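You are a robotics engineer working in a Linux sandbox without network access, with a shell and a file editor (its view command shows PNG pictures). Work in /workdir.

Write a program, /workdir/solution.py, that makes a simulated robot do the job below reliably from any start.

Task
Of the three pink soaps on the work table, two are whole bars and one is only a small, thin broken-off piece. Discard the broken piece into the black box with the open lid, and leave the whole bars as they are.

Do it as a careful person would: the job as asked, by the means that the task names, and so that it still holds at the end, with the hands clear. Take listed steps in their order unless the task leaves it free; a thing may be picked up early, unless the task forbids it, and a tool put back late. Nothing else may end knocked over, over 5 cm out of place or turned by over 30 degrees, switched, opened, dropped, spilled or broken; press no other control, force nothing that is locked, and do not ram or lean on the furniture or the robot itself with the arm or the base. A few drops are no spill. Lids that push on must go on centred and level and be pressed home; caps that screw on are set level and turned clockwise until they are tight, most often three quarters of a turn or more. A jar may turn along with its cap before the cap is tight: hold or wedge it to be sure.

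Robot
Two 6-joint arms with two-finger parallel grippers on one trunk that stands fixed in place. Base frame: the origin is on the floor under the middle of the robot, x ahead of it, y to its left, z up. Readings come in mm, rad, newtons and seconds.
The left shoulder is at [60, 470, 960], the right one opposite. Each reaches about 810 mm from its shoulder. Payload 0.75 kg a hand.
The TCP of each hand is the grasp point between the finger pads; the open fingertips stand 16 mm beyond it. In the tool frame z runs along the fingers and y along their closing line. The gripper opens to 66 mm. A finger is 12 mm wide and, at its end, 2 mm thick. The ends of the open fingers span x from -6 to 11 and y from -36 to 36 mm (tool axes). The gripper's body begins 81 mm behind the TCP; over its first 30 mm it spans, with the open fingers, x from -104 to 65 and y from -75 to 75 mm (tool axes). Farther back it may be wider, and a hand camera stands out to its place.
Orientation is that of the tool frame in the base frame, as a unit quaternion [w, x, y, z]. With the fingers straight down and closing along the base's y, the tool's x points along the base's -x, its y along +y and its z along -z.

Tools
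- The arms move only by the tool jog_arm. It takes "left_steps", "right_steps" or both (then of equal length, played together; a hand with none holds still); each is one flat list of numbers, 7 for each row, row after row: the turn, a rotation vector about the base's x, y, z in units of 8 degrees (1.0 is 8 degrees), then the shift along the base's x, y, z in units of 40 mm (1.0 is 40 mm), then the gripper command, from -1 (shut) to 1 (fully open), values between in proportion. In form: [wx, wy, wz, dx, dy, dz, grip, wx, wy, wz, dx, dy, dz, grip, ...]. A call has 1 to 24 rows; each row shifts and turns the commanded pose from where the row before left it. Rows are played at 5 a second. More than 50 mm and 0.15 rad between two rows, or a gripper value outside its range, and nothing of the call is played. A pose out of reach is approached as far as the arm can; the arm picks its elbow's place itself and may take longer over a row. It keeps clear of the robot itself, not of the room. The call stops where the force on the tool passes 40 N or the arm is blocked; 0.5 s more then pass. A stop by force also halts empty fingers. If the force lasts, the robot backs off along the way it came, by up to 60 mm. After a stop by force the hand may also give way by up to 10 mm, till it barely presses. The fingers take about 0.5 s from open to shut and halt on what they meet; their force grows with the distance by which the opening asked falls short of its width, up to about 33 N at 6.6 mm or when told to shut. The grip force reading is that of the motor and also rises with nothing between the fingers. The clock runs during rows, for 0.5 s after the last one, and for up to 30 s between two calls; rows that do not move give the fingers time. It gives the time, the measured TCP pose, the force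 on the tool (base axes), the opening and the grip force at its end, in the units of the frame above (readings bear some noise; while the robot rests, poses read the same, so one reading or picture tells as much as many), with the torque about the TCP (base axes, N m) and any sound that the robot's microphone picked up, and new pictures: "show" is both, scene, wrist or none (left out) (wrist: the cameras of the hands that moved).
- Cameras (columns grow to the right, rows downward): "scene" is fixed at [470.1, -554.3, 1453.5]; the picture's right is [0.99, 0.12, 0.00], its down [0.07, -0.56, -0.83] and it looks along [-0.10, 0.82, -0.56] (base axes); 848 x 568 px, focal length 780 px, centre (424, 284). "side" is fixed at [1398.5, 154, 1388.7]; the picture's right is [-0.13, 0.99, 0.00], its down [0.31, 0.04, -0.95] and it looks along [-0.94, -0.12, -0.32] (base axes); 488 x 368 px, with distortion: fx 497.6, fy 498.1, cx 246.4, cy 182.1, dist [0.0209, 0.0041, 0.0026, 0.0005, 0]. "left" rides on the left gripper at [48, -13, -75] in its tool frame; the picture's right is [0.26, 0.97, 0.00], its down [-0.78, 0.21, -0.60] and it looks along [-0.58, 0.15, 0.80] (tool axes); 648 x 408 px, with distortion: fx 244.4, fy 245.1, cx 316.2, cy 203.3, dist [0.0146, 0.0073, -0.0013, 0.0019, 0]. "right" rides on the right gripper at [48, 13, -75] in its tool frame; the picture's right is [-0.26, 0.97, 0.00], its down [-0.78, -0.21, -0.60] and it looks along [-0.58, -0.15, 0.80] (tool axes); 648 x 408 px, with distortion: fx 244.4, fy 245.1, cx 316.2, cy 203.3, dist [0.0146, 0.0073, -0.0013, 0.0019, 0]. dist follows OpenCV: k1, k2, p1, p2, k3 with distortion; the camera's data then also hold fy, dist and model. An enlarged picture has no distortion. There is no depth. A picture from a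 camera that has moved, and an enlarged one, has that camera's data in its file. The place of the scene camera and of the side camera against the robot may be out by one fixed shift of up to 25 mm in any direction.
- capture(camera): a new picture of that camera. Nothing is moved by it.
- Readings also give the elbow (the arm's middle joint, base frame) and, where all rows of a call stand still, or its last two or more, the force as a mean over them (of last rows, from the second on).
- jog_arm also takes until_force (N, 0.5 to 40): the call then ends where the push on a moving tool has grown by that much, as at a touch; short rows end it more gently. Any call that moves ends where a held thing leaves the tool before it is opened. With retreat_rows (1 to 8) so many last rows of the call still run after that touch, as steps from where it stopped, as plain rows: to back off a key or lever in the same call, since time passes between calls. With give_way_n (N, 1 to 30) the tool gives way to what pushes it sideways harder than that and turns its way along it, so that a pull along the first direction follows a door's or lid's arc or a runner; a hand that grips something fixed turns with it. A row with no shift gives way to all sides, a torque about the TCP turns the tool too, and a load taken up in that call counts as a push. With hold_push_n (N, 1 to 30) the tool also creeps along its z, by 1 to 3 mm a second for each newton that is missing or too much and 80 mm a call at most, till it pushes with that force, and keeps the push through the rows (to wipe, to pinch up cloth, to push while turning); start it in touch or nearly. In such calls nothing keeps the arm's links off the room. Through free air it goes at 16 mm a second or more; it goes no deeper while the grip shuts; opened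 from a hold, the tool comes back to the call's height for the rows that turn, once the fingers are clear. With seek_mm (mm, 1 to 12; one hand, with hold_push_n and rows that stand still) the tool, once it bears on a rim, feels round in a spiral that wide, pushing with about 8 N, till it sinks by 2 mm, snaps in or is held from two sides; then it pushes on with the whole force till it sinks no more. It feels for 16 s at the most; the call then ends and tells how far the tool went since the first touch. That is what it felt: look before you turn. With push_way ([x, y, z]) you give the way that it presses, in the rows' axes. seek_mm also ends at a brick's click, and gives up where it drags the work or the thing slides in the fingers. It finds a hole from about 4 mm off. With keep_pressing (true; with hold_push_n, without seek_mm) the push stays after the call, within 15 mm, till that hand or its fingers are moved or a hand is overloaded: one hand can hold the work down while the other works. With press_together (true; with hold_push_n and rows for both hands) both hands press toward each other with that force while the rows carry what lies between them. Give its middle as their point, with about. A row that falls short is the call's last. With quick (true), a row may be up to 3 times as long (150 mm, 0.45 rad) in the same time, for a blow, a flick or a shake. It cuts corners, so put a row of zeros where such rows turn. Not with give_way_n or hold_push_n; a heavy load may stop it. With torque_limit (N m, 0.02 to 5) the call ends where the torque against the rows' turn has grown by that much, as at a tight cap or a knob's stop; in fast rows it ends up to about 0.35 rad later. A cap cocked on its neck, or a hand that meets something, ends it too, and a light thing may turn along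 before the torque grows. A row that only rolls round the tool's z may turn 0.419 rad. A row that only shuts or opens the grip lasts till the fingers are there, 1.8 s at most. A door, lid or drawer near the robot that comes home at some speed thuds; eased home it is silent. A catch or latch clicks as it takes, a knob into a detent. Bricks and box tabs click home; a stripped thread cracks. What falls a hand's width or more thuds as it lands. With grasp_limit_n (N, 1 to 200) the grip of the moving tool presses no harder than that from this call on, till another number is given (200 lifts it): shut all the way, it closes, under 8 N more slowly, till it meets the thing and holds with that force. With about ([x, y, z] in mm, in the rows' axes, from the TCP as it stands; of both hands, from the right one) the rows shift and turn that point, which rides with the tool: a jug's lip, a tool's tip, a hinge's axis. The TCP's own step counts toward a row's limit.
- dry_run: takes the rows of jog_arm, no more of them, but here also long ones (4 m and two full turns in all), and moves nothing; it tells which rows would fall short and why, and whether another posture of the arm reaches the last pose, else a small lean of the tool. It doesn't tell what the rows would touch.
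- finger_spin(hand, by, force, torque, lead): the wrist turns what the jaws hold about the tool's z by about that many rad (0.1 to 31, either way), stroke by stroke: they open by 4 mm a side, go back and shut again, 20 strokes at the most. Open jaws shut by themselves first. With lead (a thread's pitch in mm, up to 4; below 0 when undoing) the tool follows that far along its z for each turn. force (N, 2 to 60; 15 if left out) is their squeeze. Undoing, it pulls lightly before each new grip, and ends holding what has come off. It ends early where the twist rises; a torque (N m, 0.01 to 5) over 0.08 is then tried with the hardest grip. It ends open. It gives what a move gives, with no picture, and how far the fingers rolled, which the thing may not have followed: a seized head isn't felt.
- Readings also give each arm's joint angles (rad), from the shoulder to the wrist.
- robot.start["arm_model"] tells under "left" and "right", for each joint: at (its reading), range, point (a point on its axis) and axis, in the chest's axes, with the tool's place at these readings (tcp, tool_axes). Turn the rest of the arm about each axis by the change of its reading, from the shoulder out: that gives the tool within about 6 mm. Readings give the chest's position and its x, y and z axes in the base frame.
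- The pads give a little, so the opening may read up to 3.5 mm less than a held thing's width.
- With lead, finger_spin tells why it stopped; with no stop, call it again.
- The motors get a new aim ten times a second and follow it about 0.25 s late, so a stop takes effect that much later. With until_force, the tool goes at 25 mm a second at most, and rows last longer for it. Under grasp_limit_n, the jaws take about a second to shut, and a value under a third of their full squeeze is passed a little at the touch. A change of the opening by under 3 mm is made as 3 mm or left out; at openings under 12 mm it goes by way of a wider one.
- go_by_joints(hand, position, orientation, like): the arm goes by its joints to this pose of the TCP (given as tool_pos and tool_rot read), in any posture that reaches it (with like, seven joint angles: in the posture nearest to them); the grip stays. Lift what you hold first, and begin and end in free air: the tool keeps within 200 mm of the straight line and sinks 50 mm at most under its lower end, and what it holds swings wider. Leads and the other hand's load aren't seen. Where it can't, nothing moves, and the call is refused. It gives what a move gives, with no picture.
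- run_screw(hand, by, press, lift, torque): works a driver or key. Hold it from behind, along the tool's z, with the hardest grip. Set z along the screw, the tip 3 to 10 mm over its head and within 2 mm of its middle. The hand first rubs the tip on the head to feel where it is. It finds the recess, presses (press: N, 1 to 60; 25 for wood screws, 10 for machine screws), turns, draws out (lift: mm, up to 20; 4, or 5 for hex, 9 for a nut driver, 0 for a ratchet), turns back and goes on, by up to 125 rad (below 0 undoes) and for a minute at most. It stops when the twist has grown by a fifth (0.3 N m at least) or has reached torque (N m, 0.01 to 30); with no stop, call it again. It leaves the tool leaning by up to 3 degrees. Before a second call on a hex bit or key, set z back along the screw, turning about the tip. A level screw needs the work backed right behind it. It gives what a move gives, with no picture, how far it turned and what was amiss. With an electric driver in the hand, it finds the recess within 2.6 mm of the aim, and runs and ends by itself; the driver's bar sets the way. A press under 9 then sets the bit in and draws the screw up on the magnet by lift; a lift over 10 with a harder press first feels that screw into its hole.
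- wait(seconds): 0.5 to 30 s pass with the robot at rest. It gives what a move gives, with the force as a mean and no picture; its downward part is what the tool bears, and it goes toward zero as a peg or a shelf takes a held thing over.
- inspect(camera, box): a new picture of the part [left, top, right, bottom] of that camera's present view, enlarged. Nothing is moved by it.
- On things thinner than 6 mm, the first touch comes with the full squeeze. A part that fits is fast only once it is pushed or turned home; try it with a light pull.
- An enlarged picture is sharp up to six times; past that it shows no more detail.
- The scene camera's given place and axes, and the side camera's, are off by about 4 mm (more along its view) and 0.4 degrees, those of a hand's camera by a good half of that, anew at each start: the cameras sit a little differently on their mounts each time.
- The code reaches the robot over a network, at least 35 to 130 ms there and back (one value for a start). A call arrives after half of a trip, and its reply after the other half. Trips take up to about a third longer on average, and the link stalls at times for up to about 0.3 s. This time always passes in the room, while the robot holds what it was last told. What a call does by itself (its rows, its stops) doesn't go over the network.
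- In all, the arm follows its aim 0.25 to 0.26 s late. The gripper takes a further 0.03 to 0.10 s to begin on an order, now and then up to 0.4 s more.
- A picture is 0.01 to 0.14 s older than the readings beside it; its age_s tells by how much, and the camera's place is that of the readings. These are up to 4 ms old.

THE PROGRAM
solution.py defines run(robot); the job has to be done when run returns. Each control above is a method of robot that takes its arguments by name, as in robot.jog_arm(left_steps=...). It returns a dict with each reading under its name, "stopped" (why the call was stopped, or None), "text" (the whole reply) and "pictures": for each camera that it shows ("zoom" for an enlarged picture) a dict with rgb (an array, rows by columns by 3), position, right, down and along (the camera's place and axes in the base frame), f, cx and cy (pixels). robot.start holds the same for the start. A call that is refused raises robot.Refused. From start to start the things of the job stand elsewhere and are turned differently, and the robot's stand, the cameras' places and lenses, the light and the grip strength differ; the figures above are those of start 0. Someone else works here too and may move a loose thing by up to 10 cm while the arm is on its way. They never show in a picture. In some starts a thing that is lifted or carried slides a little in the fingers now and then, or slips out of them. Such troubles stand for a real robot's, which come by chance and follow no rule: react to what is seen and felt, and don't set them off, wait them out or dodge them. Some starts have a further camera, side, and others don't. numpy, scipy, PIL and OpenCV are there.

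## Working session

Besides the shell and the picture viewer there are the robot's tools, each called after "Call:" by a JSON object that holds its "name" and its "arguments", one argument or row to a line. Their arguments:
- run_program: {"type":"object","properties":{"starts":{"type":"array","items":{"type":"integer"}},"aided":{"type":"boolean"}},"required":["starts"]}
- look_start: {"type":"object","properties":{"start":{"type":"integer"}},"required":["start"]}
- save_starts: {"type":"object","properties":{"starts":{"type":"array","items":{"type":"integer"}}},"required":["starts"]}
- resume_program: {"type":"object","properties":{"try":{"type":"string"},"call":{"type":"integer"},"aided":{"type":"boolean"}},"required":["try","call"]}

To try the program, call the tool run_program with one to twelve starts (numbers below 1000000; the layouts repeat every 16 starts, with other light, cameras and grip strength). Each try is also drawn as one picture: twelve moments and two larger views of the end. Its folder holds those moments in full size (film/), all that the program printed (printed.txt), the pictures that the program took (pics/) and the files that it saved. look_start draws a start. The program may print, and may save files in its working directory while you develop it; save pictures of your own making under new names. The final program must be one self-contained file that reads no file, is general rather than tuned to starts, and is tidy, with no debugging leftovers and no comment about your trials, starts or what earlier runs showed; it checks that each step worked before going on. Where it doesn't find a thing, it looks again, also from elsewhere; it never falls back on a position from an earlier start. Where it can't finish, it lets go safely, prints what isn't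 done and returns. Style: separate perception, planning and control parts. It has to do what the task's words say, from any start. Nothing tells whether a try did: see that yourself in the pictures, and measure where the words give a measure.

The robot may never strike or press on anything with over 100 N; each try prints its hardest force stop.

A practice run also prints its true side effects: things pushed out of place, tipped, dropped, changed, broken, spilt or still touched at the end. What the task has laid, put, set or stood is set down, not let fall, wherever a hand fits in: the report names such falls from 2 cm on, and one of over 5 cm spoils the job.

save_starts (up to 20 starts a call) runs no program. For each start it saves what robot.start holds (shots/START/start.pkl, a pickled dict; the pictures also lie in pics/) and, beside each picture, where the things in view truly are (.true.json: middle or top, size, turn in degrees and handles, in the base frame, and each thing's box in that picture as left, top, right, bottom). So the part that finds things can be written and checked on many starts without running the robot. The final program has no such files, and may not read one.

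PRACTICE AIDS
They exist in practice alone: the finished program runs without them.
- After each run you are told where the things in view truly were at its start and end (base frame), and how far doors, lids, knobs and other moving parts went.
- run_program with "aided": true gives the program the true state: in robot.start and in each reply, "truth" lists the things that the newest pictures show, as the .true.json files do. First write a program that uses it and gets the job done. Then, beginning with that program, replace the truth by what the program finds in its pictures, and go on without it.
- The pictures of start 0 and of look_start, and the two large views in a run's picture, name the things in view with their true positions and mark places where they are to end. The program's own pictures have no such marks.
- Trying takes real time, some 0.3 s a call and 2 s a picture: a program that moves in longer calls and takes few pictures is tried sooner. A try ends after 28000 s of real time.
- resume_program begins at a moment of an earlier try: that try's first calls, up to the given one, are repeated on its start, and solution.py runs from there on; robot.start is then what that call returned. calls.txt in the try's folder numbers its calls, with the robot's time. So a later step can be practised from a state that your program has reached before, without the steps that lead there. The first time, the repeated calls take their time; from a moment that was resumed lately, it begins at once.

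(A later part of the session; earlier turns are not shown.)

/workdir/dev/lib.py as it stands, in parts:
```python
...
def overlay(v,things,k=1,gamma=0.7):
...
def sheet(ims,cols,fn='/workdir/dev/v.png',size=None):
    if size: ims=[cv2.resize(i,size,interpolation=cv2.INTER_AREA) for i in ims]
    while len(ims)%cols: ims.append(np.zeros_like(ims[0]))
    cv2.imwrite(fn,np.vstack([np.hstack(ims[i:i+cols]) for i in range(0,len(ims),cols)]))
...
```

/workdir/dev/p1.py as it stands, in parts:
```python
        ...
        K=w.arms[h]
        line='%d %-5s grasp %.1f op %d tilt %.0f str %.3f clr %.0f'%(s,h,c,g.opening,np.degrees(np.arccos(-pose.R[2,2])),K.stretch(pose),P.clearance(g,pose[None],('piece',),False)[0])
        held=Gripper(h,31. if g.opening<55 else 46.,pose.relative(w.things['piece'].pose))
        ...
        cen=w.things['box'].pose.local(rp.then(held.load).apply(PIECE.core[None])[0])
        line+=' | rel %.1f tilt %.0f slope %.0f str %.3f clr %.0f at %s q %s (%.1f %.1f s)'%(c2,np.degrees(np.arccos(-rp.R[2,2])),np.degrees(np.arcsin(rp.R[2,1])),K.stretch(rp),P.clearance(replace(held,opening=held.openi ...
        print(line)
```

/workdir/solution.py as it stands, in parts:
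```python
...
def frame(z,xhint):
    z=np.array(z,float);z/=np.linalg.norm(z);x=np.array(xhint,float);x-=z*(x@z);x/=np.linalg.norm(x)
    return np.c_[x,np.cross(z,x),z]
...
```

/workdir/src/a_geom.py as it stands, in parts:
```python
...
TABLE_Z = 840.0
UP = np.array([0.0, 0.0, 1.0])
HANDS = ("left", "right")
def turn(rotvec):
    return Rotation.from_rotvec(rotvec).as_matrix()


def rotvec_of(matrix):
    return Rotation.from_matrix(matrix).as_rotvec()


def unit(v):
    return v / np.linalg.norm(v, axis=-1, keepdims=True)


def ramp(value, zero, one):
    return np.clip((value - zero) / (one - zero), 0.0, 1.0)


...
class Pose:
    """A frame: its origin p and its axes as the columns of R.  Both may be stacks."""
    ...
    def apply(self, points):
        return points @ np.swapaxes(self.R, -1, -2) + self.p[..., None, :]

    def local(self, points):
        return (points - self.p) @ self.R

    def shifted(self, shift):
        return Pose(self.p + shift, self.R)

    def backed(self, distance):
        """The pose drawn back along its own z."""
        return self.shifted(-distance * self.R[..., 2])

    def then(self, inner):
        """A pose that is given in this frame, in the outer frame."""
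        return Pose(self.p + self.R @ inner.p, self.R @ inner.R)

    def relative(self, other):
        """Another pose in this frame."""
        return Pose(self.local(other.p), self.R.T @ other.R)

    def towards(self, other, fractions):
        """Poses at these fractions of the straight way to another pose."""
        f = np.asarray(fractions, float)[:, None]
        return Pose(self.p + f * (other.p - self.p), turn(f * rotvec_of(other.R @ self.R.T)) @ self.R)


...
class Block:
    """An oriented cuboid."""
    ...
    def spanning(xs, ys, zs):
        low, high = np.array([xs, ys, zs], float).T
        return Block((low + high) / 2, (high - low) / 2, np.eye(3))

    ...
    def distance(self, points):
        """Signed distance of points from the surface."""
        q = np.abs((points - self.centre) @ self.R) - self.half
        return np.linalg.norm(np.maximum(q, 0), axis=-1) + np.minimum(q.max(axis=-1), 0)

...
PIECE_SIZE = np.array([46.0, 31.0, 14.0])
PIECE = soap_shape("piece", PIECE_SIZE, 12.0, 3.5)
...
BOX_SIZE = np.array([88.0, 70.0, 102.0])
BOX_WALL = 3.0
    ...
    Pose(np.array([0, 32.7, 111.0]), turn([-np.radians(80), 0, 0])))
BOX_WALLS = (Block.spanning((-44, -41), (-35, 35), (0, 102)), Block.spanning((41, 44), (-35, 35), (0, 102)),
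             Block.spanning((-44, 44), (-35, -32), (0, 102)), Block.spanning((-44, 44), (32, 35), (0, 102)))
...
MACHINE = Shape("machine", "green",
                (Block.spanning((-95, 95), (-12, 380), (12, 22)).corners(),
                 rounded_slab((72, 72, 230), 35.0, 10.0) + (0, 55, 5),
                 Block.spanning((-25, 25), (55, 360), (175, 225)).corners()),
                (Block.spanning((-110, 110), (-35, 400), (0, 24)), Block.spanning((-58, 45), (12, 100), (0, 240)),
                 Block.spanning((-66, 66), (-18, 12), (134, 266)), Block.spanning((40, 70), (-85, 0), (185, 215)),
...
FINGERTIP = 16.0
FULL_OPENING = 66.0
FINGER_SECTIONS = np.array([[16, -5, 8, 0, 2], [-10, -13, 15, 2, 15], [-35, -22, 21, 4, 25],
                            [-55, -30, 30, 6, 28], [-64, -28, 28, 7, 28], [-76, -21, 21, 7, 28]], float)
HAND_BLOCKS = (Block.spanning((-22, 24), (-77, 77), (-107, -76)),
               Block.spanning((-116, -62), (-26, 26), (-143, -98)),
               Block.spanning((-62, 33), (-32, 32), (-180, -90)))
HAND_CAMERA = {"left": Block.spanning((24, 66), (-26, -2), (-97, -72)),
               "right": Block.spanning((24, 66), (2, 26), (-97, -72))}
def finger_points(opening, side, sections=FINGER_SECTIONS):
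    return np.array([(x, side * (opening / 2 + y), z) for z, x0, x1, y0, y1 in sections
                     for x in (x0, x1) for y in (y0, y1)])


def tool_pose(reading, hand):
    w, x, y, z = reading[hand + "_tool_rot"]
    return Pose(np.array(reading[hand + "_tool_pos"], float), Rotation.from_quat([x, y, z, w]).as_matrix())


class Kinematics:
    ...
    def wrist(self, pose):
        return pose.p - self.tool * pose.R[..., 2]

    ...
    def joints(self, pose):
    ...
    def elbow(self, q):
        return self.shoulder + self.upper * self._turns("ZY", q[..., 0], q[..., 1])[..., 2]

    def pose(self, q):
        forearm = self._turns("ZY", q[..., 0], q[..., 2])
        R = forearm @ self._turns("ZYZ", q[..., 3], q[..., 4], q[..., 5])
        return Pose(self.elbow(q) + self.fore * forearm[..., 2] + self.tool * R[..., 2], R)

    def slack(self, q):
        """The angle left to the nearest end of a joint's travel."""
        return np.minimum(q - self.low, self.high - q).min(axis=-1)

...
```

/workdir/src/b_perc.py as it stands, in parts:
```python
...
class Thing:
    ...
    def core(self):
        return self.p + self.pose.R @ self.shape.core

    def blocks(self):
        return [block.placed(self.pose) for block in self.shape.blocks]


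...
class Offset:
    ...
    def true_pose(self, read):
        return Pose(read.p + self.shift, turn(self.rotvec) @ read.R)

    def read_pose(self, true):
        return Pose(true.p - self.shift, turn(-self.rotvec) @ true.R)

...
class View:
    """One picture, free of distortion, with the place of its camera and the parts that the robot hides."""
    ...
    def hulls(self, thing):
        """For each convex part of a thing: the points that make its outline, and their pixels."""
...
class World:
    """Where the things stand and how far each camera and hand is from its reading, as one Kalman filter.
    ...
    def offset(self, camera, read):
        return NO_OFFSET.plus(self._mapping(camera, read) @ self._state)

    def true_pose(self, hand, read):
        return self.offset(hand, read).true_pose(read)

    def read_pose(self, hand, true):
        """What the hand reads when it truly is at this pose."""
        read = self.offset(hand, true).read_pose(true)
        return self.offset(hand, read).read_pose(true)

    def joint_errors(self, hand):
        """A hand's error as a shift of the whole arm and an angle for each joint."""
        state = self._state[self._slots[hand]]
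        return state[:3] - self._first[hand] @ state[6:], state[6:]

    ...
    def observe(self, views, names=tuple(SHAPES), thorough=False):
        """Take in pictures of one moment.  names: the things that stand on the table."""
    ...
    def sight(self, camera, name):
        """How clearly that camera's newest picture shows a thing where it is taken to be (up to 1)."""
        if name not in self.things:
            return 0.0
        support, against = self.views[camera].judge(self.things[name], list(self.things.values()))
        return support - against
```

```bash
cd /workdir && cat > src/c_plan.py <<'E'

# ======================================================================================
# Planning
# ======================================================================================

IMPOSSIBLE = 100.0      # the cost from which a plan is not used
TIP_HEIGHT = 1.5        # of the fingertips over the table in a grasp
STANDOFF = 70.0         # from where a grasp or a release is approached
RELEASE_GAP = 12.0      # by how much the fingers open to let go
STAND = Block.spanning((-250, 190), (-620, 620), (700, 920))


def leaning(azimuth, tilt, slope):
    """Orientations with the fingers tilted from straight down toward the azimuth and their closing line sloped."""
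    return Rotation.from_euler("ZYX", np.stack([azimuth, np.pi - tilt, slope], axis=-1)).as_matrix()


def way_out(poses, rise):
    """The direction in which a hand withdraws: back along its fingers, and upward by that share."""
    return unit(rise * UP - poses.R[..., 2])


def skin(block, spacing=20.0):
    """Points all over a block's surface."""
    axes = [np.linspace(-1, 1, int(np.ceil(2 * half / spacing)) + 1) for half in block.half]
    grid = np.array(list(itertools.product(*axes)))
    return block.centre + (grid[np.abs(grid).max(axis=1) == 1] * block.half) @ block.R.T


@dataclass(frozen=True)
class Gripper:
    """A hand with its fingers so far open, and the pose in the tool frame of the piece that it holds."""
    hand: str
    opening: float
    load: Pose = None

    def spheres(self):
        """Centres in the tool frame and radii of spheres that stand for the hand and its load."""
        levels = np.linspace(FINGERTIP, FINGER_SECTIONS[-1, 0], 14)
        sections = np.array([np.interp(-levels, -FINGER_SECTIONS[:, 0], column) for column in FINGER_SECTIONS.T]).T
        corners = np.vstack([finger_points(self.opening, side, sections) for side in (-1, 1)]).reshape(-1, 4, 3)
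        fingers = np.vstack([corners.reshape(-1, 3), corners[:, 1::2].mean(axis=1)])
        body = np.vstack([skin(block) for block in HAND_BLOCKS + (HAND_CAMERA[self.hand],)])
        load = self.load.apply(PIECE.hulls[0][::2]) if self.load else np.zeros((0, 3))
        return (np.vstack([fingers, body, load]),
                np.r_[2 * ramp(fingers[:, 2], 0, -40), np.full(len(body), 9.0), np.zeros(len(load))])


def minimise(cost, low, high, count, refined):
    """The best parameters between two bounds and their cost, by random search that narrows down."""
    rng = np.random.default_rng(0)
    low, high = np.array(low, float), np.array(high, float)
    tries = np.vstack([(low + high) / 2, rng.uniform(low, high, (count, len(low)))])
    costs = cost(tries)
    for scale, kept in ((0.1, 16), (0.07, 12), (0.05, 8), (0.03, 5), (0.02, 3), (0.01, 2)):
        keep = np.argsort(costs)[:kept]
        near = tries[rng.choice(keep, refined)] + scale * (high - low) * rng.standard_normal((refined, len(low)))
        near = np.clip(near, low, high)
        tries, costs = np.vstack([tries[keep], near]), np.r_[costs[keep], cost(near)]
    return tries[costs.argmin()], float(costs.min())


def shortfall(value, enough, least):
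    """A cost that is 0 while there is enough, 1 at the least that will do, and impossible beyond."""
    share = np.maximum((value - enough) / (least - enough), 0)
    return np.where(share > 1, IMPOSSIBLE * share, share ** 2)


class Planner:
    """Chooses poses of the hands, as they truly are to stand, within reach and clear of everything."""

    def __init__(self, world):
        self.world = world

    def strain(self, hand, poses):
        """The cost of being near the end of the arm's reach or of a joint's travel."""
        arm, (shift, angles) = self.world.arms[hand], self.world.joint_errors(hand)
        poses = poses.shifted(-shift)
        return (2 * shortfall(arm.stretch(poses), 0.88, 0.975)
                + shortfall(arm.slack(arm.joints(poses) - angles), 0.35, 0.06))

    def clearance(self, gripper, poses, ignore=(), tips_down=False):
        """The least distance of the hand and the forearm from the things, for a stack of poses.

        With tips_down, the fingers and their load may come down to the table.
        """
        arm, (centres, radii) = self.world.arms[gripper.hand], gripper.spheres()
        wrists, elbows = arm.wrist(poses), arm.elbow(arm.joints(poses))
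        forearm = wrists[:, None] + np.linspace(0, 1, 8)[:, None] * (elbows - wrists)[:, None]
        points, radii = np.concatenate([poses.apply(centres), forearm], axis=1), np.r_[radii, np.full(8, 42.0)]
        gaps = np.minimum((points[..., 2] - TABLE_Z - radii + 40 * (radii < 5) * tips_down).min(axis=1), 40)
        low, high = points.min(axis=1) - 50, points.max(axis=1) + 50
        obstacles = [(STAND, 0)] + [(block, 8 * (thing.shape is MACHINE)) for name, thing in self.world.things.items()
                                    if name not in ignore for block in thing.blocks()]
        for block, margin in obstacles:
            corners = block.corners()
            near = ((high > corners.min(axis=0)) & (low < corners.max(axis=0))).all(axis=1)
            gaps[near] = np.minimum(gaps[near], (block.distance(points[near]) - radii).min(axis=1) - margin)
        return gaps

    def approach_cost(self, gripper, poses, costs, rise, enough, least):
        """Add the cost of reach and clearance, at these poses and on the straight way in to them."""
        out = STANDOFF * way_out(poses, rise)
        costs = costs + self.strain(gripper.hand, poses) + 0.3 * self.strain(gripper.hand, poses.shifted(out))
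        for share, weight in ((0, 3), (1, 1), (0.5, 0.5), (0.2, 0.5)):
            live = costs < IMPOSSIBLE
            costs[~live] += 50 * IMPOSSIBLE
            if live.any():
                gaps = self.clearance(gripper, poses.shifted(share * out)[live], ("piece",), tips_down=True)
                costs[live] += weight * shortfall(gaps, enough + 8 * share, least + 4 * share)
        return costs

    def grasp(self, hand):
        """The best grasp of the piece: its cost, the gripper as it comes in, and the tool's pose."""
        piece, plans = self.world.things["piece"], []
        for quarter in range(4):
            width = PIECE_SIZE[1 - quarter % 2]
            tips = np.vstack([finger_points(width, side, FINGER_SECTIONS[:2]) for side in (-1, 1)])

            def poses(x):
                tilt, skew, slope, along = x.T
                R = leaning(piece.yaw + quarter * np.pi / 2 + skew, tilt, slope)
                found = Pose(piece.core + along[:, None] * np.cross(R[..., 1], UP) - 1.5 * R[..., 0], R)
                lowest = found.apply(tips)[..., 2].min(axis=1)
                return found.backed(((piece.p[2] + TIP_HEIGHT - lowest) / -R[:, 2, 2])[:, None])

            for room, price in ((20, 0.0), (12, 0.8)):
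                gripper = Gripper(hand, width + room)
                x, value = minimise(
                    lambda x: self.approach_cost(gripper, poses(x), ((x / (0.7, 0.17, 0.1, 6)) ** 2).sum(axis=1), 0, 12, 1),
                    (-0.6, -0.2, -0.14, -6), (0.9, 0.2, 0.14, 6), 100, 16)
                plans.append((value + price + 0.7 * (quarter % 2), gripper, poses(x[None])[0]))
                if value < 0.8:
                    break
        return min(plans, key=lambda plan: plan[0])

    def fall_room(self, load_poses):
        """How much room the piece has on every side if it falls into the box from these poses."""
        outline = self.world.things["box"].pose.local(load_poses.apply(PIECE.hulls[0][::2]))
        room = (BOX_SIZE[:2] / 2 - BOX_WALL - np.abs(outline[..., :2])).min(axis=2)
        lid = np.interp(outline[..., 2], *LID_FACE) - outline[..., 1]
        return np.minimum(room, lid).min(axis=1)

    def release(self, gripper):
        """The best pose from which to let the piece into the box, and its cost."""
        box, centre = self.world.things["box"], gripper.load.apply(PIECE.core[None])[0]
        outward = box.p - self.world.arms[gripper.hand].shoulder
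        opened = replace(gripper, opening=gripper.opening + RELEASE_GAP)

        def poses(x):
            R = leaning(np.arctan2(outward[1], outward[0]) + x[:, 0], x[:, 1], x[:, 2])
            return Pose(box.pose.apply(x[:, 3:]) - R @ centre, R)

        def cost(x):
            tools = poses(x)
            costs = (2 * shortfall(self.fall_room(tools.then(gripper.load)), 14, 3) + (x[:, 2] / 0.45) ** 2
                     + (x[:, 5] - BOX_SIZE[2] + 10) / 30 + 0.5 * (x[:, 1] < -0.3))
            return self.approach_cost(opened, tools, costs, RELEASE_RISE, 14, 4)

        x, value = minimise(cost, (-3.6, -1.6, -0.45, -18, -18, BOX_SIZE[2] - 10),
                            (3.6, 1.6, 0.45, 18, 2, BOX_SIZE[2] + 120), 40000, 400)
        return value, poses(x[None])[0]

    def route(self, gripper, start, goal):
        """A smooth way between two poses as they are read, and whether it keeps clear."""
        arm, (shift, angles) = self.world.arms[gripper.hand], self.world.joint_errors(gripper.hand)
        first, last = arm.joints(start), arm.joints(goal)
        ignore = ("piece",) if gripper.load else ()

        def ways(bulges, count, errors=0):
            t = np.linspace(0, 1, count)[:, None]
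            line = arm.pose(first + t * (last - first) + errors)
            bows = 4 * t * (1 - t) * ((1 - t) * bulges[:, None, :3] + t * bulges[:, None, 3:])
            return Pose((line.p + bows).reshape(-1, 3), np.tile(line.R, (len(bulges), 1, 1)))

        def survey(bulges, count):
            return (self.clearance(gripper, ways(bulges, count, angles).shifted(shift), ignore).reshape(-1, count),
                    arm.stretch(ways(bulges, count)).reshape(-1, count))

        def cost(bulges):
            gaps, stretch = survey(bulges, 16)
            return (((np.maximum(30 - gaps, 0) / 10) ** 3).mean(axis=1) + (bulges ** 2).sum(axis=1) / 100 ** 2
                    + 20 * (ramp(stretch, 0.96, 1.0) ** 2).sum(axis=1))

        bulge = np.zeros(6)
        if cost(bulge[None])[0] > 0.15:
            bulge = minimise(cost, (-130, -130, -40) * 2, (130, 130, 180) * 2, 80, 24)[0]
        gaps, stretch = (values[0] for values in survey(bulge[None], 50))
        clear = gaps.min() > min(gaps[0] - 1, gaps[-1] - 1, 8) and stretch.max() < max(0.985, stretch[0] + 0.003)
        return ways(bulge[None], 200), clear
E
python - <<'E'
p='/workdir/src/c_plan.py'
s=open(p).read()
s=s.replace('''STAND = ''','''RELEASE_RISE = 0.6      # how much upward the hand withdraws from the box
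STAND = ''',1)
open(p,'w').write(s)
p='/workdir/src/a_geom.py'
s=open(p).read()
s=s.replace('''BOX_WALLS = (''','''LID_FACE = ((102, 109, 178), (32, 24, 12))      # heights, and the y of the lid's inner face at them
BOX_WALLS = (''',1)
open(p,'w').write(s)
p='/workdir/dev/p1.py'
s=open(p).read()
s=s.replace("('piece',),False)","('piece',),True)").replace("opening+14","opening+12").replace("clr %.0f at %s","clr %.0f room %.0f at %s").replace("[0],cen.round(0)","[0],P.fall_room(rp.then(held.load)[None])[0],cen.round(0)")
open(p,'w').write(s)
E
python dev/p1.py $(seq 0 15)
```

```text
0 left  grasp 0.7 op 66 tilt 7 str 0.772 clr 12 | rel 3.8 tilt 81 slope -0 str 0.893 clr 13 room 13 at [ -4.  -2. 203.] q [-1.7  0.5  1.8] (0.9 3.2 s)
0 right grasp 2.5 op 66 tilt 44 str 0.917 clr 16 | rel 1.5 tilt 72 slope 0 str 0.895 clr 12 room 13 at [ -8.  -8. 118.] q [1.4 1.  1.4] (0.3 2.5 s)
1 left  grasp 0.9 op 51 tilt 31 str 0.904 clr 23 | rel 4.3 tilt 92 slope -0 str 0.891 clr 13 room 10 at [ -5.  -6. 209.] q [-2.3  0.5  2.4] (0.9 3.1 s)
1 right grasp 6.5 op 66 tilt 43 str 0.915 clr 5 | rel 1.2 tilt 50 slope 1 str 0.874 clr 13 room 14 at [ -0.  -6. 111.] q [0.9 1.1 1.6] (0.4 3.7 s)
2 left  grasp 0.3 op 51 tilt 14 str 0.889 clr 11 | rel 1.2 tilt 79 slope -0 str 0.702 clr 14 room 14 at [ 10. -11. 126.] q [ 2.5  0.6 -2.6] (0.8 7.2 s)
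2 right grasp 1.2 op 51 tilt 40 str 0.907 clr 22 | rel 2.9 tilt 76 slope 1 str 0.923 clr 10 room 9 at [ 17. -10. 119.] q [-1.6  0.5 -1.4] (0.4 2.3 s)
3 left  grasp 0.0 op 51 tilt 1 str 0.830 clr 28 | rel 4.3 tilt 90 slope -0 str 0.723 clr 14 room 9 at [-15.  -8. 207.] q [ 2.6  0.6 -2.7] (0.6 4.4 s)
3 right grasp 2.0 op 66 tilt 40 str 0.904 clr 15 | rel 20408.5 tilt 90 slope -0 str 0.999 clr 2 room 3 at [-18. -10. 135.] q [1.6 0.1 1.5] (0.3 0.3 s)
4 left  grasp 0.5 op 51 tilt 25 str 0.889 clr 12 | rel 2.4 tilt 92 slope 0 str 0.921 clr 12 room 9 at [-18. -11. 127.] q [ 2.4  0.6 -2.5] (0.4 3.1 s)
4 right grasp 7.5 op 66 tilt 51 str 0.974 clr 4 | rel 0.9 tilt 48 slope 2 str 0.876 clr 13 room 12 at [ -0.  -5. 114.] q [-0.6  0.6  0.9] (0.2 4.0 s)
5 left  grasp 0.0 op 51 tilt 6 str 0.875 clr 29 | rel 4.7 tilt 85 slope -0 str 0.818 clr 13 room 6 at [ 17. -10. 204.] q [ 2.2  0.5 -2.3] (0.5 3.4 s)
5 right grasp 0.4 op 51 tilt 23 str 0.887 clr 19 | rel 3.4 tilt 63 slope -1 str 0.874 clr 14 room 14 at [ 11.  -8. 194.] q [ 0.9  0.5 -1. ] (0.5 2.2 s)
6 left  grasp 0.0 op 51 tilt 1 str 0.848 clr 33 | rel 3.7 tilt 76 slope 0 str 0.860 clr 14 room 13 at [ 10.  -7. 201.] q [-1.5  0.6  1.7] (0.9 4.4 s)
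6 right grasp 20532.1 op 66 tilt 52 str 1.054 clr 3 | rel 1.7 tilt 73 slope 1 str 0.903 clr 12 room 11 at [-10.  -8. 119.] q [1.5 0.9 1.4] (0.0 2.3 s)
7 left  grasp 0.0 op 51 tilt 1 str 0.806 clr 16 | rel 7.6 tilt 92 slope 1 str 0.975 clr 14 room 8 at [-18.  -3. 205.] q [-1.9  0.3  1.9] (0.5 0.9 s)
7 right grasp 0.9 op 51 tilt 36 str 0.898 clr 27 | rel 1.0 tilt 36 slope 3 str 0.879 clr 13 room 14 at [  3.  -5. 105.] q [0.5 1.  2.1] (0.7 5.4 s)
8 left  grasp 0.0 op 51 tilt 1 str 0.842 clr 40 | rel 1.3 tilt 90 slope -0 str 0.888 clr 12 room 13 at [-18. -12. 127.] q [ 1.8  1.2 -2.1] (0.6 4.8 s)
8 right grasp 1.6 op 51 tilt 41 str 0.912 clr 14 | rel 1.6 tilt 73 slope 1 str 0.898 clr 14 room 15 at [ -2.  -9. 122.] q [1.6 0.4 1.4] (0.5 3.4 s)
9 left  grasp 0.0 op 51 tilt 1 str 0.830 clr 25 | rel 1.1 tilt 76 slope -0 str 0.816 clr 14 room 14 at [  6.  -9. 125.] q [ 2.1  0.5 -2.2] (0.5 7.4 s)
9 right grasp 1.4 op 66 tilt 31 str 0.898 clr 35 | rel 3.2 tilt 92 slope -0 str 0.926 clr 10 room 7 at [ 16. -11. 121.] q [-1.8  1.2  2. ] (0.7 2.0 s)
10 left  grasp 0.0 op 51 tilt 4 str 0.864 clr 32 | rel 4.5 tilt 92 slope 0 str 0.891 clr 14 room 8 at [ 16.  -8. 208.] q [ 2.   0.7 -2.1] (0.7 2.9 s)
10 right grasp 1.1 op 66 tilt 25 str 0.849 clr 14 | rel 3.8 tilt 50 slope 0 str 0.814 clr 14 room 13 at [  4.  -8. 191.] q [-0.4  0.5 -2.7] (0.8 2.8 s)
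11 left  grasp 0.8 op 51 tilt 31 str 0.898 clr 20 | rel 5.8 tilt 85 slope 0 str 0.972 clr 8 room 6 at [-18. -12. 121.] q [ 1.7  0.5 -1.8] (1.0 1.6 s)
11 right grasp 1.9 op 51 tilt 42 str 0.926 clr 16 | rel 1.1 tilt 36 slope -2 str 0.812 clr 13 room 16 at [ -4.  -7. 108.] q [0.3 0.7 2.7] (1.0 6.3 s)
12 left  grasp 0.7 op 51 tilt 22 str 0.907 clr 16 | rel 4.0 tilt 91 slope 0 str 0.859 clr 14 room 12 at [ -9.  -6. 209.] q [-2.4  0.5  2.5] (0.8 4.0 s)
12 right grasp 2.9 op 51 tilt 27 str 0.952 clr 8 | rel 1.4 tilt 76 slope -0 str 0.904 clr 12 room 10 at [-18. -10. 118.] q [ 1.5  0.8 -1.8] (0.5 2.6 s)
13 left  grasp 0.9 op 51 tilt 31 str 0.773 clr 10 | rel 4.0 tilt 63 slope 1 str 0.883 clr 13 room 14 at [ -0.  -6. 194.] q [1.1 0.9 1.7] (1.3 4.4 s)
13 right grasp 1.8 op 66 tilt 21 str 0.917 clr 9 | rel 3.5 tilt 66 slope 1 str 0.886 clr 13 room 15 at [  3.  -5. 198.] q [-1.   0.5  1.1] (0.7 1.9 s)
14 left  grasp 0.1 op 51 tilt 9 str 0.877 clr 13 | rel 1.2 tilt 82 slope 0 str 0.884 clr 14 room 14 at [ -0. -11. 128.] q [ 2.1  0.5 -2.2] (0.7 5.1 s)
14 right grasp 2.6 op 66 tilt 35 str 0.935 clr 16 | rel 1.0 tilt 69 slope -0 str 0.856 clr 13 room 13 at [  0.  -8. 121.] q [-1.3  1.2  1.9] (0.6 4.3 s)
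15 left  grasp 1.3 op 51 tilt 23 str 0.916 clr 17 | rel 4.2 tilt 86 slope -0 str 0.913 clr 13 room 12 at [-10.  -6. 206.] q [ 1.9  0.4 -2. ] (1.4 2.8 s)
15 right grasp 4.6 op 66 tilt 47 str 0.959 clr 11 | rel 1.8 tilt 69 slope -0 str 0.898 clr 12 room 11 at [ -9. -10. 119.] q [1.3 1.3 1.3] (0.3 2.6 s)
```

```bash
cd /workdir && python - <<'E'
p='/workdir/src/a_geom.py'
s=open(p).read()
s=s.replace('''        return Pose(self.p + self.R @ inner.p, self.R @ inner.R)''','''        return Pose(self.p + self.R @ inner.p, self.R @ inner.R)''')
s=s.replace('''    def towards(self, other, fractions):
        """Poses at these fractions of the straight way to another pose."""
        f = np.asarray(fractions, float)[:, None]
        return Pose(self.p + f * (other.p - self.p), turn(f * rotvec_of(other.R @ self.R.T)) @ self.R)
''','''    def step_to(self, other):
        """The shift and the turn, as six numbers in the outer frame, that lead to another pose."""
        return np.concatenate([other.p - self.p, rotvec_of(other.R @ np.swapaxes(self.R, -1, -2))], axis=-1)

    def stepped(self, step):
        return Pose(self.p + step[..., :3], turn(step[..., 3:]) @ self.R)

    def line_to(self, other):
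        """Poses along the straight way to another pose."""
        return self.stepped(np.linspace(0, 1, 200)[:, None] * self.step_to(other))
''')
open(p,'w').write(s)
E
cat > src/d_ctrl.py <<'E'

# ======================================================================================
# Control
# ======================================================================================

ROW_UNITS = np.array([40.0] * 3 + [np.radians(8)] * 3)
FAST, CARRY, SLOW = 0.85, 0.55, 0.25      # the longest row, in the units of a row


class Setback(Exception):
    """A step did not work."""


class Arms:
    """Moves the arms, and keeps the newest readings and what each hand was last told."""

    def __init__(self, robot, world):
        self.robot, self.world, self.reading = robot, world, robot.start
        self.aim = {hand: self.read(hand) for hand in HANDS}
        self.grip = {hand: 1.0 for hand in HANDS}

    def read(self, hand):
        return tool_pose(self.reading, hand)

    def pose(self, hand):
        return self.world.true_pose(hand, self.read(hand))

    def opening(self, hand):
        return self.reading[hand + "_gripper_width"]

    def _jog(self, steps, show="none"):
        """Play rows of shifts and turns, given for each hand that takes part."""
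        rows = {hand + "_steps": np.c_[np.roll(step / ROW_UNITS, 3, axis=1), np.full(len(step), self.grip[hand])]
                .ravel().tolist() for hand, step in steps.items()}
        self.reading = self.robot.jog_arm(show=show, **rows)
        if self.reading["stopped"]:
            self.aim.update({hand: self.read(hand) for hand in steps})
            raise Setback(f"the arm stopped: {self.reading['stopped']}")

    def _command(self, hand, path, pace):
        """Lead the hand's aim along a dense path that begins at it, starting and ending gently."""
        steps = path[:-1].step_to(path[1:]) / ROW_UNITS
        lengths = np.maximum(np.linalg.norm(steps[:, :3], axis=1), np.linalg.norm(steps[:, 3:], axis=1)) + 1e-9
        done = np.r_[0, np.cumsum(lengths)]
        rows = max(2, int(np.ceil(1.4 * done[-1] / pace)))
        parts = int(np.ceil(rows / 23))
        for part in range(parts):
            speeds = np.minimum(np.sin(np.linspace(0, np.pi, int(np.ceil(rows / parts)) + 2)[1:-1]), 0.8)
            marks = (part + np.cumsum(speeds) / speeds.sum()) / parts * done[-1]
            stops = path[np.r_[np.abs(done - marks[:, None]).argmin(axis=1)[:-1], np.abs(done - marks[-1]).argmin()]]
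            steps = np.vstack([self.aim[hand].step_to(stops[0]), stops[:-1].step_to(stops[1:]), np.zeros(6)])
            self.aim[hand] = stops[-1]
            self._jog({hand: steps})

    def follow(self, hand, path, pace):
        """Move along a dense path of poses as they are read, which begins where the hand is."""
        lag = self.read(hand).step_to(self.aim[hand])
        self._command(hand, path.stepped(np.linspace(1, 0, len(path.p))[:, None] * lag), pace)

    def settle(self, hand, goal, tolerance):
        """Bring the hand straight to a true pose, making up for friction.  Returns what it misses by."""
        goal = self.world.read_pose(hand, goal)
        for _ in range(7):
            miss = self.read(hand).step_to(goal)
            if np.linalg.norm(miss[:3]) < tolerance and np.linalg.norm(miss[3:]) < 0.015 * tolerance:
                break
            self._command(hand, self.aim[hand].line_to(self.aim[hand].stepped(miss)), SLOW)
        return float(np.linalg.norm(goal.p - self.read(hand).p))

    def set_opening(self, hand, opening):
        self.grip[hand] = float(np.clip(2 * opening / FULL_OPENING - 1, -1, 1))
        self._jog({hand: np.zeros((3, 6))})

    def pictures(self, cameras):
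        """New pictures of these cameras, with the robot at rest."""
        hands = [camera for camera in cameras if camera in HANDS]
        self._jog({hand: np.zeros((1, 6)) for hand in hands}, "wrist")
        return {camera: (self.reading if camera in hands else self.robot.capture(camera=camera))["pictures"][camera]
                for camera in cameras}
E
cat > src/e_job.py <<'E'

# ======================================================================================
# The job
# ======================================================================================

LOOKOUTS = {"left": Pose(np.array([270.0, 300, 1130]), leaning(-0.5, 0.45, 0.0)),
            "right": Pose(np.array([270.0, -300, 1130]), leaning(0.7, 0.45, 0.0))}


class Job:
    def __init__(self, robot):
        self.world = World(robot.start)
        self.planner = Planner(self.world)
        self.arms = Arms(robot, self.world)
        self.fixed = [camera for camera in ("scene", "side") if camera in robot.start["pictures"]]
        self.held = None

    def gripper(self, hand):
        return self.held if self.held and self.held.hand == hand else Gripper(hand, self.arms.opening(hand))

    def look(self, cameras, thorough=False):
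        pictures = self.arms.pictures(cameras)
        names = tuple(name for name in SHAPES if not (self.held and name == "piece"))
        hidden = [self.arms.read(self.held.hand).then(self.held.load).apply(PIECE.hulls[0])] if self.held else []
        self.world.observe([View(camera, picture, self.arms.reading, hidden) for camera, picture in pictures.items()],
                           names, thorough)

    def travel(self, hand, goal):
        path, clear = self.planner.route(self.gripper(hand), self.arms.read(hand), self.world.read_pose(hand, goal))
        if not clear:
            raise Setback("no clear way")
        self.arms.follow(hand, path, CARRY if self.held else FAST)

    def run(self):
        start = self.arms.reading
        views = [View(camera, picture, start) for camera, picture in start["pictures"].items()]
        self.world.observe([view for view in views if view.camera in self.fixed], thorough=True)
        self.world.observe(views, thorough=True)
        for hand in HANDS:
            self.travel(hand, LOOKOUTS[hand])
        self.look(self.fixed + list(HANDS), True)
        plans = {}
        for hand in HANDS:
            cost, gripper, pose = self.planner.grasp(hand)
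            load = pose.relative(self.world.things["piece"].pose)
            c2 = self.planner.release(Gripper(hand, 31.0, load))[0] if cost < IMPOSSIBLE else 0
            print(hand, cost, c2)
            plans[hand] = cost + c2
        hand = min(plans, key=plans.get)
        cost, gripper, pose = self.planner.grasp(hand)
        self.arms.set_opening(hand, gripper.opening)
        self.travel(hand, pose.backed(STANDOFF))
        self.look(["scene", hand])
        cost, gripper, pose = self.planner.grasp(hand)
        self.arms.set_opening(hand, gripper.opening)
        self.travel(hand, pose.backed(STANDOFF))
        grasp = self.world.things["piece"].pose.relative(pose)
        for back, tolerance in ((STANDOFF, 4), (35, 3), (15, 2), (0, 2)):
            miss = self.arms.settle(hand, self.world.things["piece"].pose.then(grasp).backed(back), tolerance)
            self.look(["scene", hand])
            print("back", back, "miss", miss, "sight", self.world.sight(hand, "piece"))
        load = self.arms.pose(hand).relative(self.world.things["piece"].pose)
        self.arms.set_opening(hand, 0)
        print("width", self.arms.opening(hand))
        self.held = Gripper(hand, self.arms.opening(hand) + 2, load)
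        self.look(["scene", hand])
        self.arms.settle(hand, self.arms.pose(hand).shifted(60 * UP), 8)
        self.look(["scene", hand])
        cost, pose = self.planner.release(self.held)
        print("release", cost, self.world.things["box"].pose.local(pose.p))
        self.travel(hand, pose.shifted(STANDOFF * way_out(pose, RELEASE_RISE)))
        release = self.world.things["box"].pose.relative(pose)
        for back, tolerance in ((STANDOFF, 4), (25, 3), (0, 2.5)):
            pose = self.world.things["box"].pose.then(release)
            miss = self.arms.settle(hand, pose.shifted(back * way_out(pose, RELEASE_RISE)), tolerance)
            self.look(["scene", hand])
            print("back", back, "miss", miss, "sight", self.world.sight(hand, "box"), self.arms.opening(hand))
        self.arms.set_opening(hand, self.held.opening + RELEASE_GAP)
        print(self.arms.reading["text"][-300:])
        self.held = None
        self.arms.pictures(["scene", hand])
        self.arms.settle(hand, pose.shifted(STANDOFF * way_out(pose, RELEASE_RISE)), 10)
        self.arms.pictures(["scene", hand])
        self.travel(hand, LOOKOUTS[hand])


def run(robot):
    Job(robot).run()
E
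cat > dev/hook.py <<'E'

# ---- development logging ----
import pickle as _pickle, time as _time, traceback as _tb
_LOG = []
_TRUTH = {}
np.set_printoptions(precision=1, suppress=True, linewidth=200)
_jog0, _obs0, _run0 = Arms._jog, World.observe, run
def _note_truth(r):
    t = r.get("truth") or []
    if isinstance(t, dict): t = t.get("things", [])
    if t: _TRUTH["now"] = t
def _jog(self, steps, show="none"):
    try:
        _jog0(self, steps, show)
    finally:
        _note_truth(self.reading)
        _LOG.append(("jog", {h: s.copy() for h, s in steps.items()}, {h: (a.p, a.R) for h, a in self.aim.items()},
                     {k: v for k, v in self.reading.items() if k != "pictures"},
                     {h: (self.pose(h).p, self.pose(h).R) for h in HANDS}))
Arms._jog = _jog
_pic0 = Arms.pictures
def _pictures(self, cameras):
    out = _pic0(self, cameras)
    _LOG.append(("pics", {c: {**p, "rgb": cv2.imencode(".png", np.ascontiguousarray(p["rgb"]))[1]} for c, p in out.items()},
                 {k: v for k, v in self.reading.items() if k != "pictures"}))
    return out
Arms.pictures = _pictures
def _observe(self, views, names=tuple(SHAPES), thorough=False):
    t0 = _time.process_time()
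    _obs0(self, views, names, thorough)
    _LOG.append(("obs", [(v.camera, v.frame.p, v.frame.R, v.offset.shift, v.offset.rotvec) for v in views],
                 {n: (t.p.copy(), t.yaw) for n, t in self.things.items()}, names, thorough, _time.process_time() - t0))
World.observe = _observe
def run(robot):
    try:
        _run0(robot)
    except Exception:
        print(_tb.format_exc()[-900:])
    finally:
        _pickle.dump((robot.start, _LOG), open("log.pkl", "wb"))
E
cat > dev/build.sh <<'E'
#!/bin/sh
cd /workdir && cat src/*.py > solution.py && [ "$1" = dev ] && cat dev/hook.py >> solution.py
python -m py_compile /workdir/solution.py && wc -l /workdir/solution.py
E
chmod +x dev/build.sh; dev/build.sh dev
```

```text
1120 /workdir/solution.py
```

Call:
{"name": "run_program", "arguments": {
  "starts": [7],
  "aided": true
}}

```text
start 7: the program ran to its end; ended at 100 s after 52 calls; force stops 0; side effects: none; picture: runs/006_start7/film.png
truly, at the start (base frame, mm): soap end middle [362.0, 97.0, 847.0], turned -62.0 degrees; cotton pad box middle [573.0, -144.0, 891.0], turned -13.0 degrees; soap bar middle [400.0, 180.0, 858.0], turned 90.0 degrees; soap bar middle [400.0, -70.0, 858.0], turned 160.0 degrees; cotton pad box lid middle [578.0, -122.0, 984.0], turned to 80.0 degrees (shut 0.0, open 80.0); sewing machine crank middle [630.0, 217.0, 1040.0], turned to -0.0 degrees (shut 0.0, open 360.0); sewing machine stitch length dial middle [570.0, 285.0, 950.0], turned to 0.0 degrees (shut 0.0, open 120.0)
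truly, at the end (base frame, mm): soap end middle [585.0, -144.0, 851.0], turned 70.0 degrees; cotton pad box middle [573.0, -144.0, 891.0], turned -12.0 degrees; soap bar middle [400.0, 180.0, 858.0], turned 90.0 degrees; sewing machine stitch length dial middle [570.0, 285.0, 950.0], turned to 0.0 degrees (shut 0.0, open 120.0); soap bar middle [400.0, -70.0, 858.0], turned 160.0 degrees; cotton pad box lid middle [578.0, -122.0, 984.0], turned to 80.0 degrees (shut 0.0, open 80.0); sewing machine crank middle [630.0, 217.0, 1040.0], turned to -0.0 degrees (shut 0.0, open 360.0); linen napkin middle [519.0, -429.0, 852.0], its own corners [[659.0, -558.0, 853.0], [649.0, -298.0, 853.0], [386.0, -304.0, 853.0], [396.0, -564.0, 853.0]], 100% lying open; thread spool middle [370.0, 620.0, 865.0], turned 90.0 degrees; presser foot middle [634.0, 536.0, 1060.0], slid to 0.0 (shut 0.0, open 25.0)
truly, parts that move: cotton pad box lid turns from 0 (shut) to 80 (open) degrees: 80 at the start, 80 to 80 on the way, 80 at the end; sewing machine crank turns from 0 (shut) to 360 (open) degrees: -0 at the start, -0 to -0 on the way, -0 at the end; sewing machine stitch length dial turns from 0 (shut) to 120 (open) degrees: 0 at the start, 0 to 0 on the way, 0 at the end; presser foot slides from 0 (shut) to 25 (open) mm: 0 at the start, 0 to 0 on the way, 0 at the end; work table notions top drawer slides from 0 (shut) to 350 (open) mm: 0 at the start, 0 to 0 on the way, 0 at the end
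left 0.00555506611988085 15420.289459545875
right 0.9248332253131837 1.1131688833742026
back 70.0 miss 2.189423368811944 sight 0.681120228022337
back 35 miss 0.5415687773474508 sight 0.6762740314006805
back 15 miss 0.7429836517783748 sight 0.4865836277604103
back 0 miss 0.4819656176945194 sight 0.44604525715112686
width 29.9
release 1.1924303587228642 [ -2.7 -20.1 121.8]
back 70.0 miss 0.9967709046229792 sight 0.4936792217195034 29.5
back 25 miss 1.7311625828446384 sight 0.3690494894981384 29.5
back 0 miss 1.1972596556989914 sight 0.2803645730018616 29.5
dth: 43.6
right_grip_force: 0.0
right_joint angles: [0.372, 0.579, 0.0, 1.227, 0.675, 0.983, 1.908]
right_elbow: [259.0, -392.1, 1178.2]
right joints allow a turn about the tool's z of: [1.047, -4.887]
chest position: [-0.1, 0.1, 960.0]
chest axes: [[1.0, 0.0, 0.0], [0.0, 1.0, 0.0], [0.0, 0.0, 1.0]]
```

View /workdir/runs/006_start7/film.png

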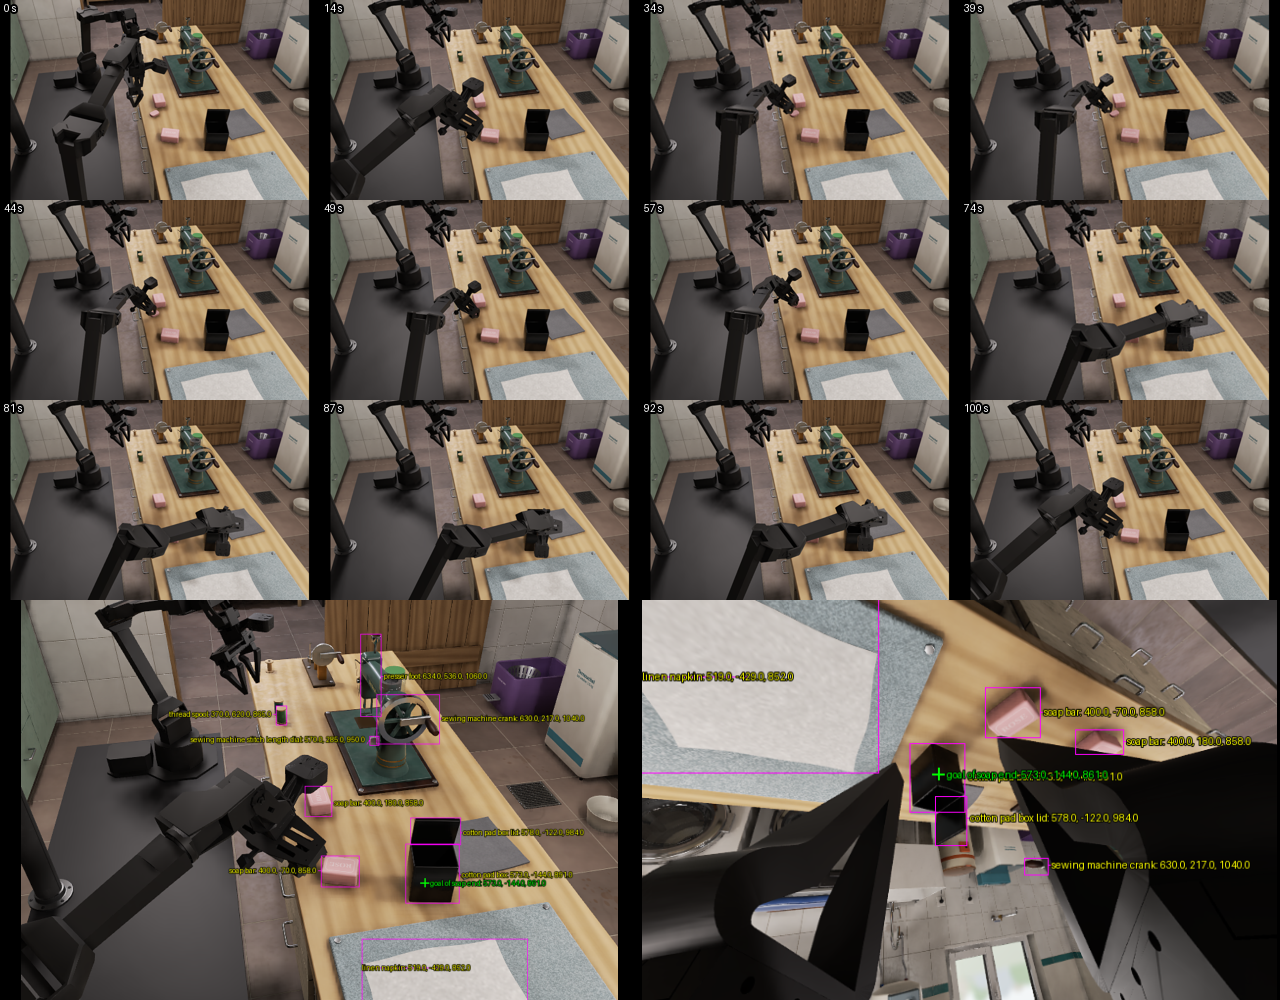

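```bash
cd /workdir && cat > dev/runlib.py <<'E'
exec(open('/workdir/dev/lib.py').read())
def loadrun(name):
    d=sorted(glob.glob('/workdir/runs/*%s'%name))[-1]
    st,L=pickle.load(open(d+'/log.pkl','rb'))
    for e in L:
        if e[0]=='pics':
            for p in e[1].values(): p['rgb']=cv2.imdecode(p['rgb'],-1)
    return st,L
def truth(r):
    t=r.get('truth') or []
    return t.get('things',[]) if isinstance(t,dict) else t
E
cat > dev/show.py <<'E'
exec(open('/workdir/dev/runlib.py').read())
st,L=loadrun(sys.argv[1]); cams=sys.argv[2].split(','); sel=eval(sys.argv[3]) if len(sys.argv)>3 else None
ims=[];k=0
for i,e in enumerate(L):
    if e[0]!='pics': continue
    k+=1
    if sel is not None and k not in sel: continue
    o=L[i+1] if i+1<len(L) and L[i+1][0]=='obs' else None
    for c,p in e[1].items():
        if c not in cams: continue
        v=View(c,p,e[2]); th=[]
        if o:
            for vc,fp,fR,sh,rv in o[1]:
                if vc==c: v.frame=Pose(fp,fR); th=[Thing(SHAPES[n],pp,y) for n,(pp,y) in o[2].items()]
        im=cv2.resize(overlay(v,th),(648,408),interpolation=cv2.INTER_AREA)
        cv2.putText(im,'%d %s t=%.0f'%(k,c,e[2]['time_s']),(4,16),0,0.55,(0,255,255),2); ims.append(im)
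sheet(ims,3 if len(ims)>4 else 2)
E
python dev/show.py 7 right
```

```text
(no output)
```

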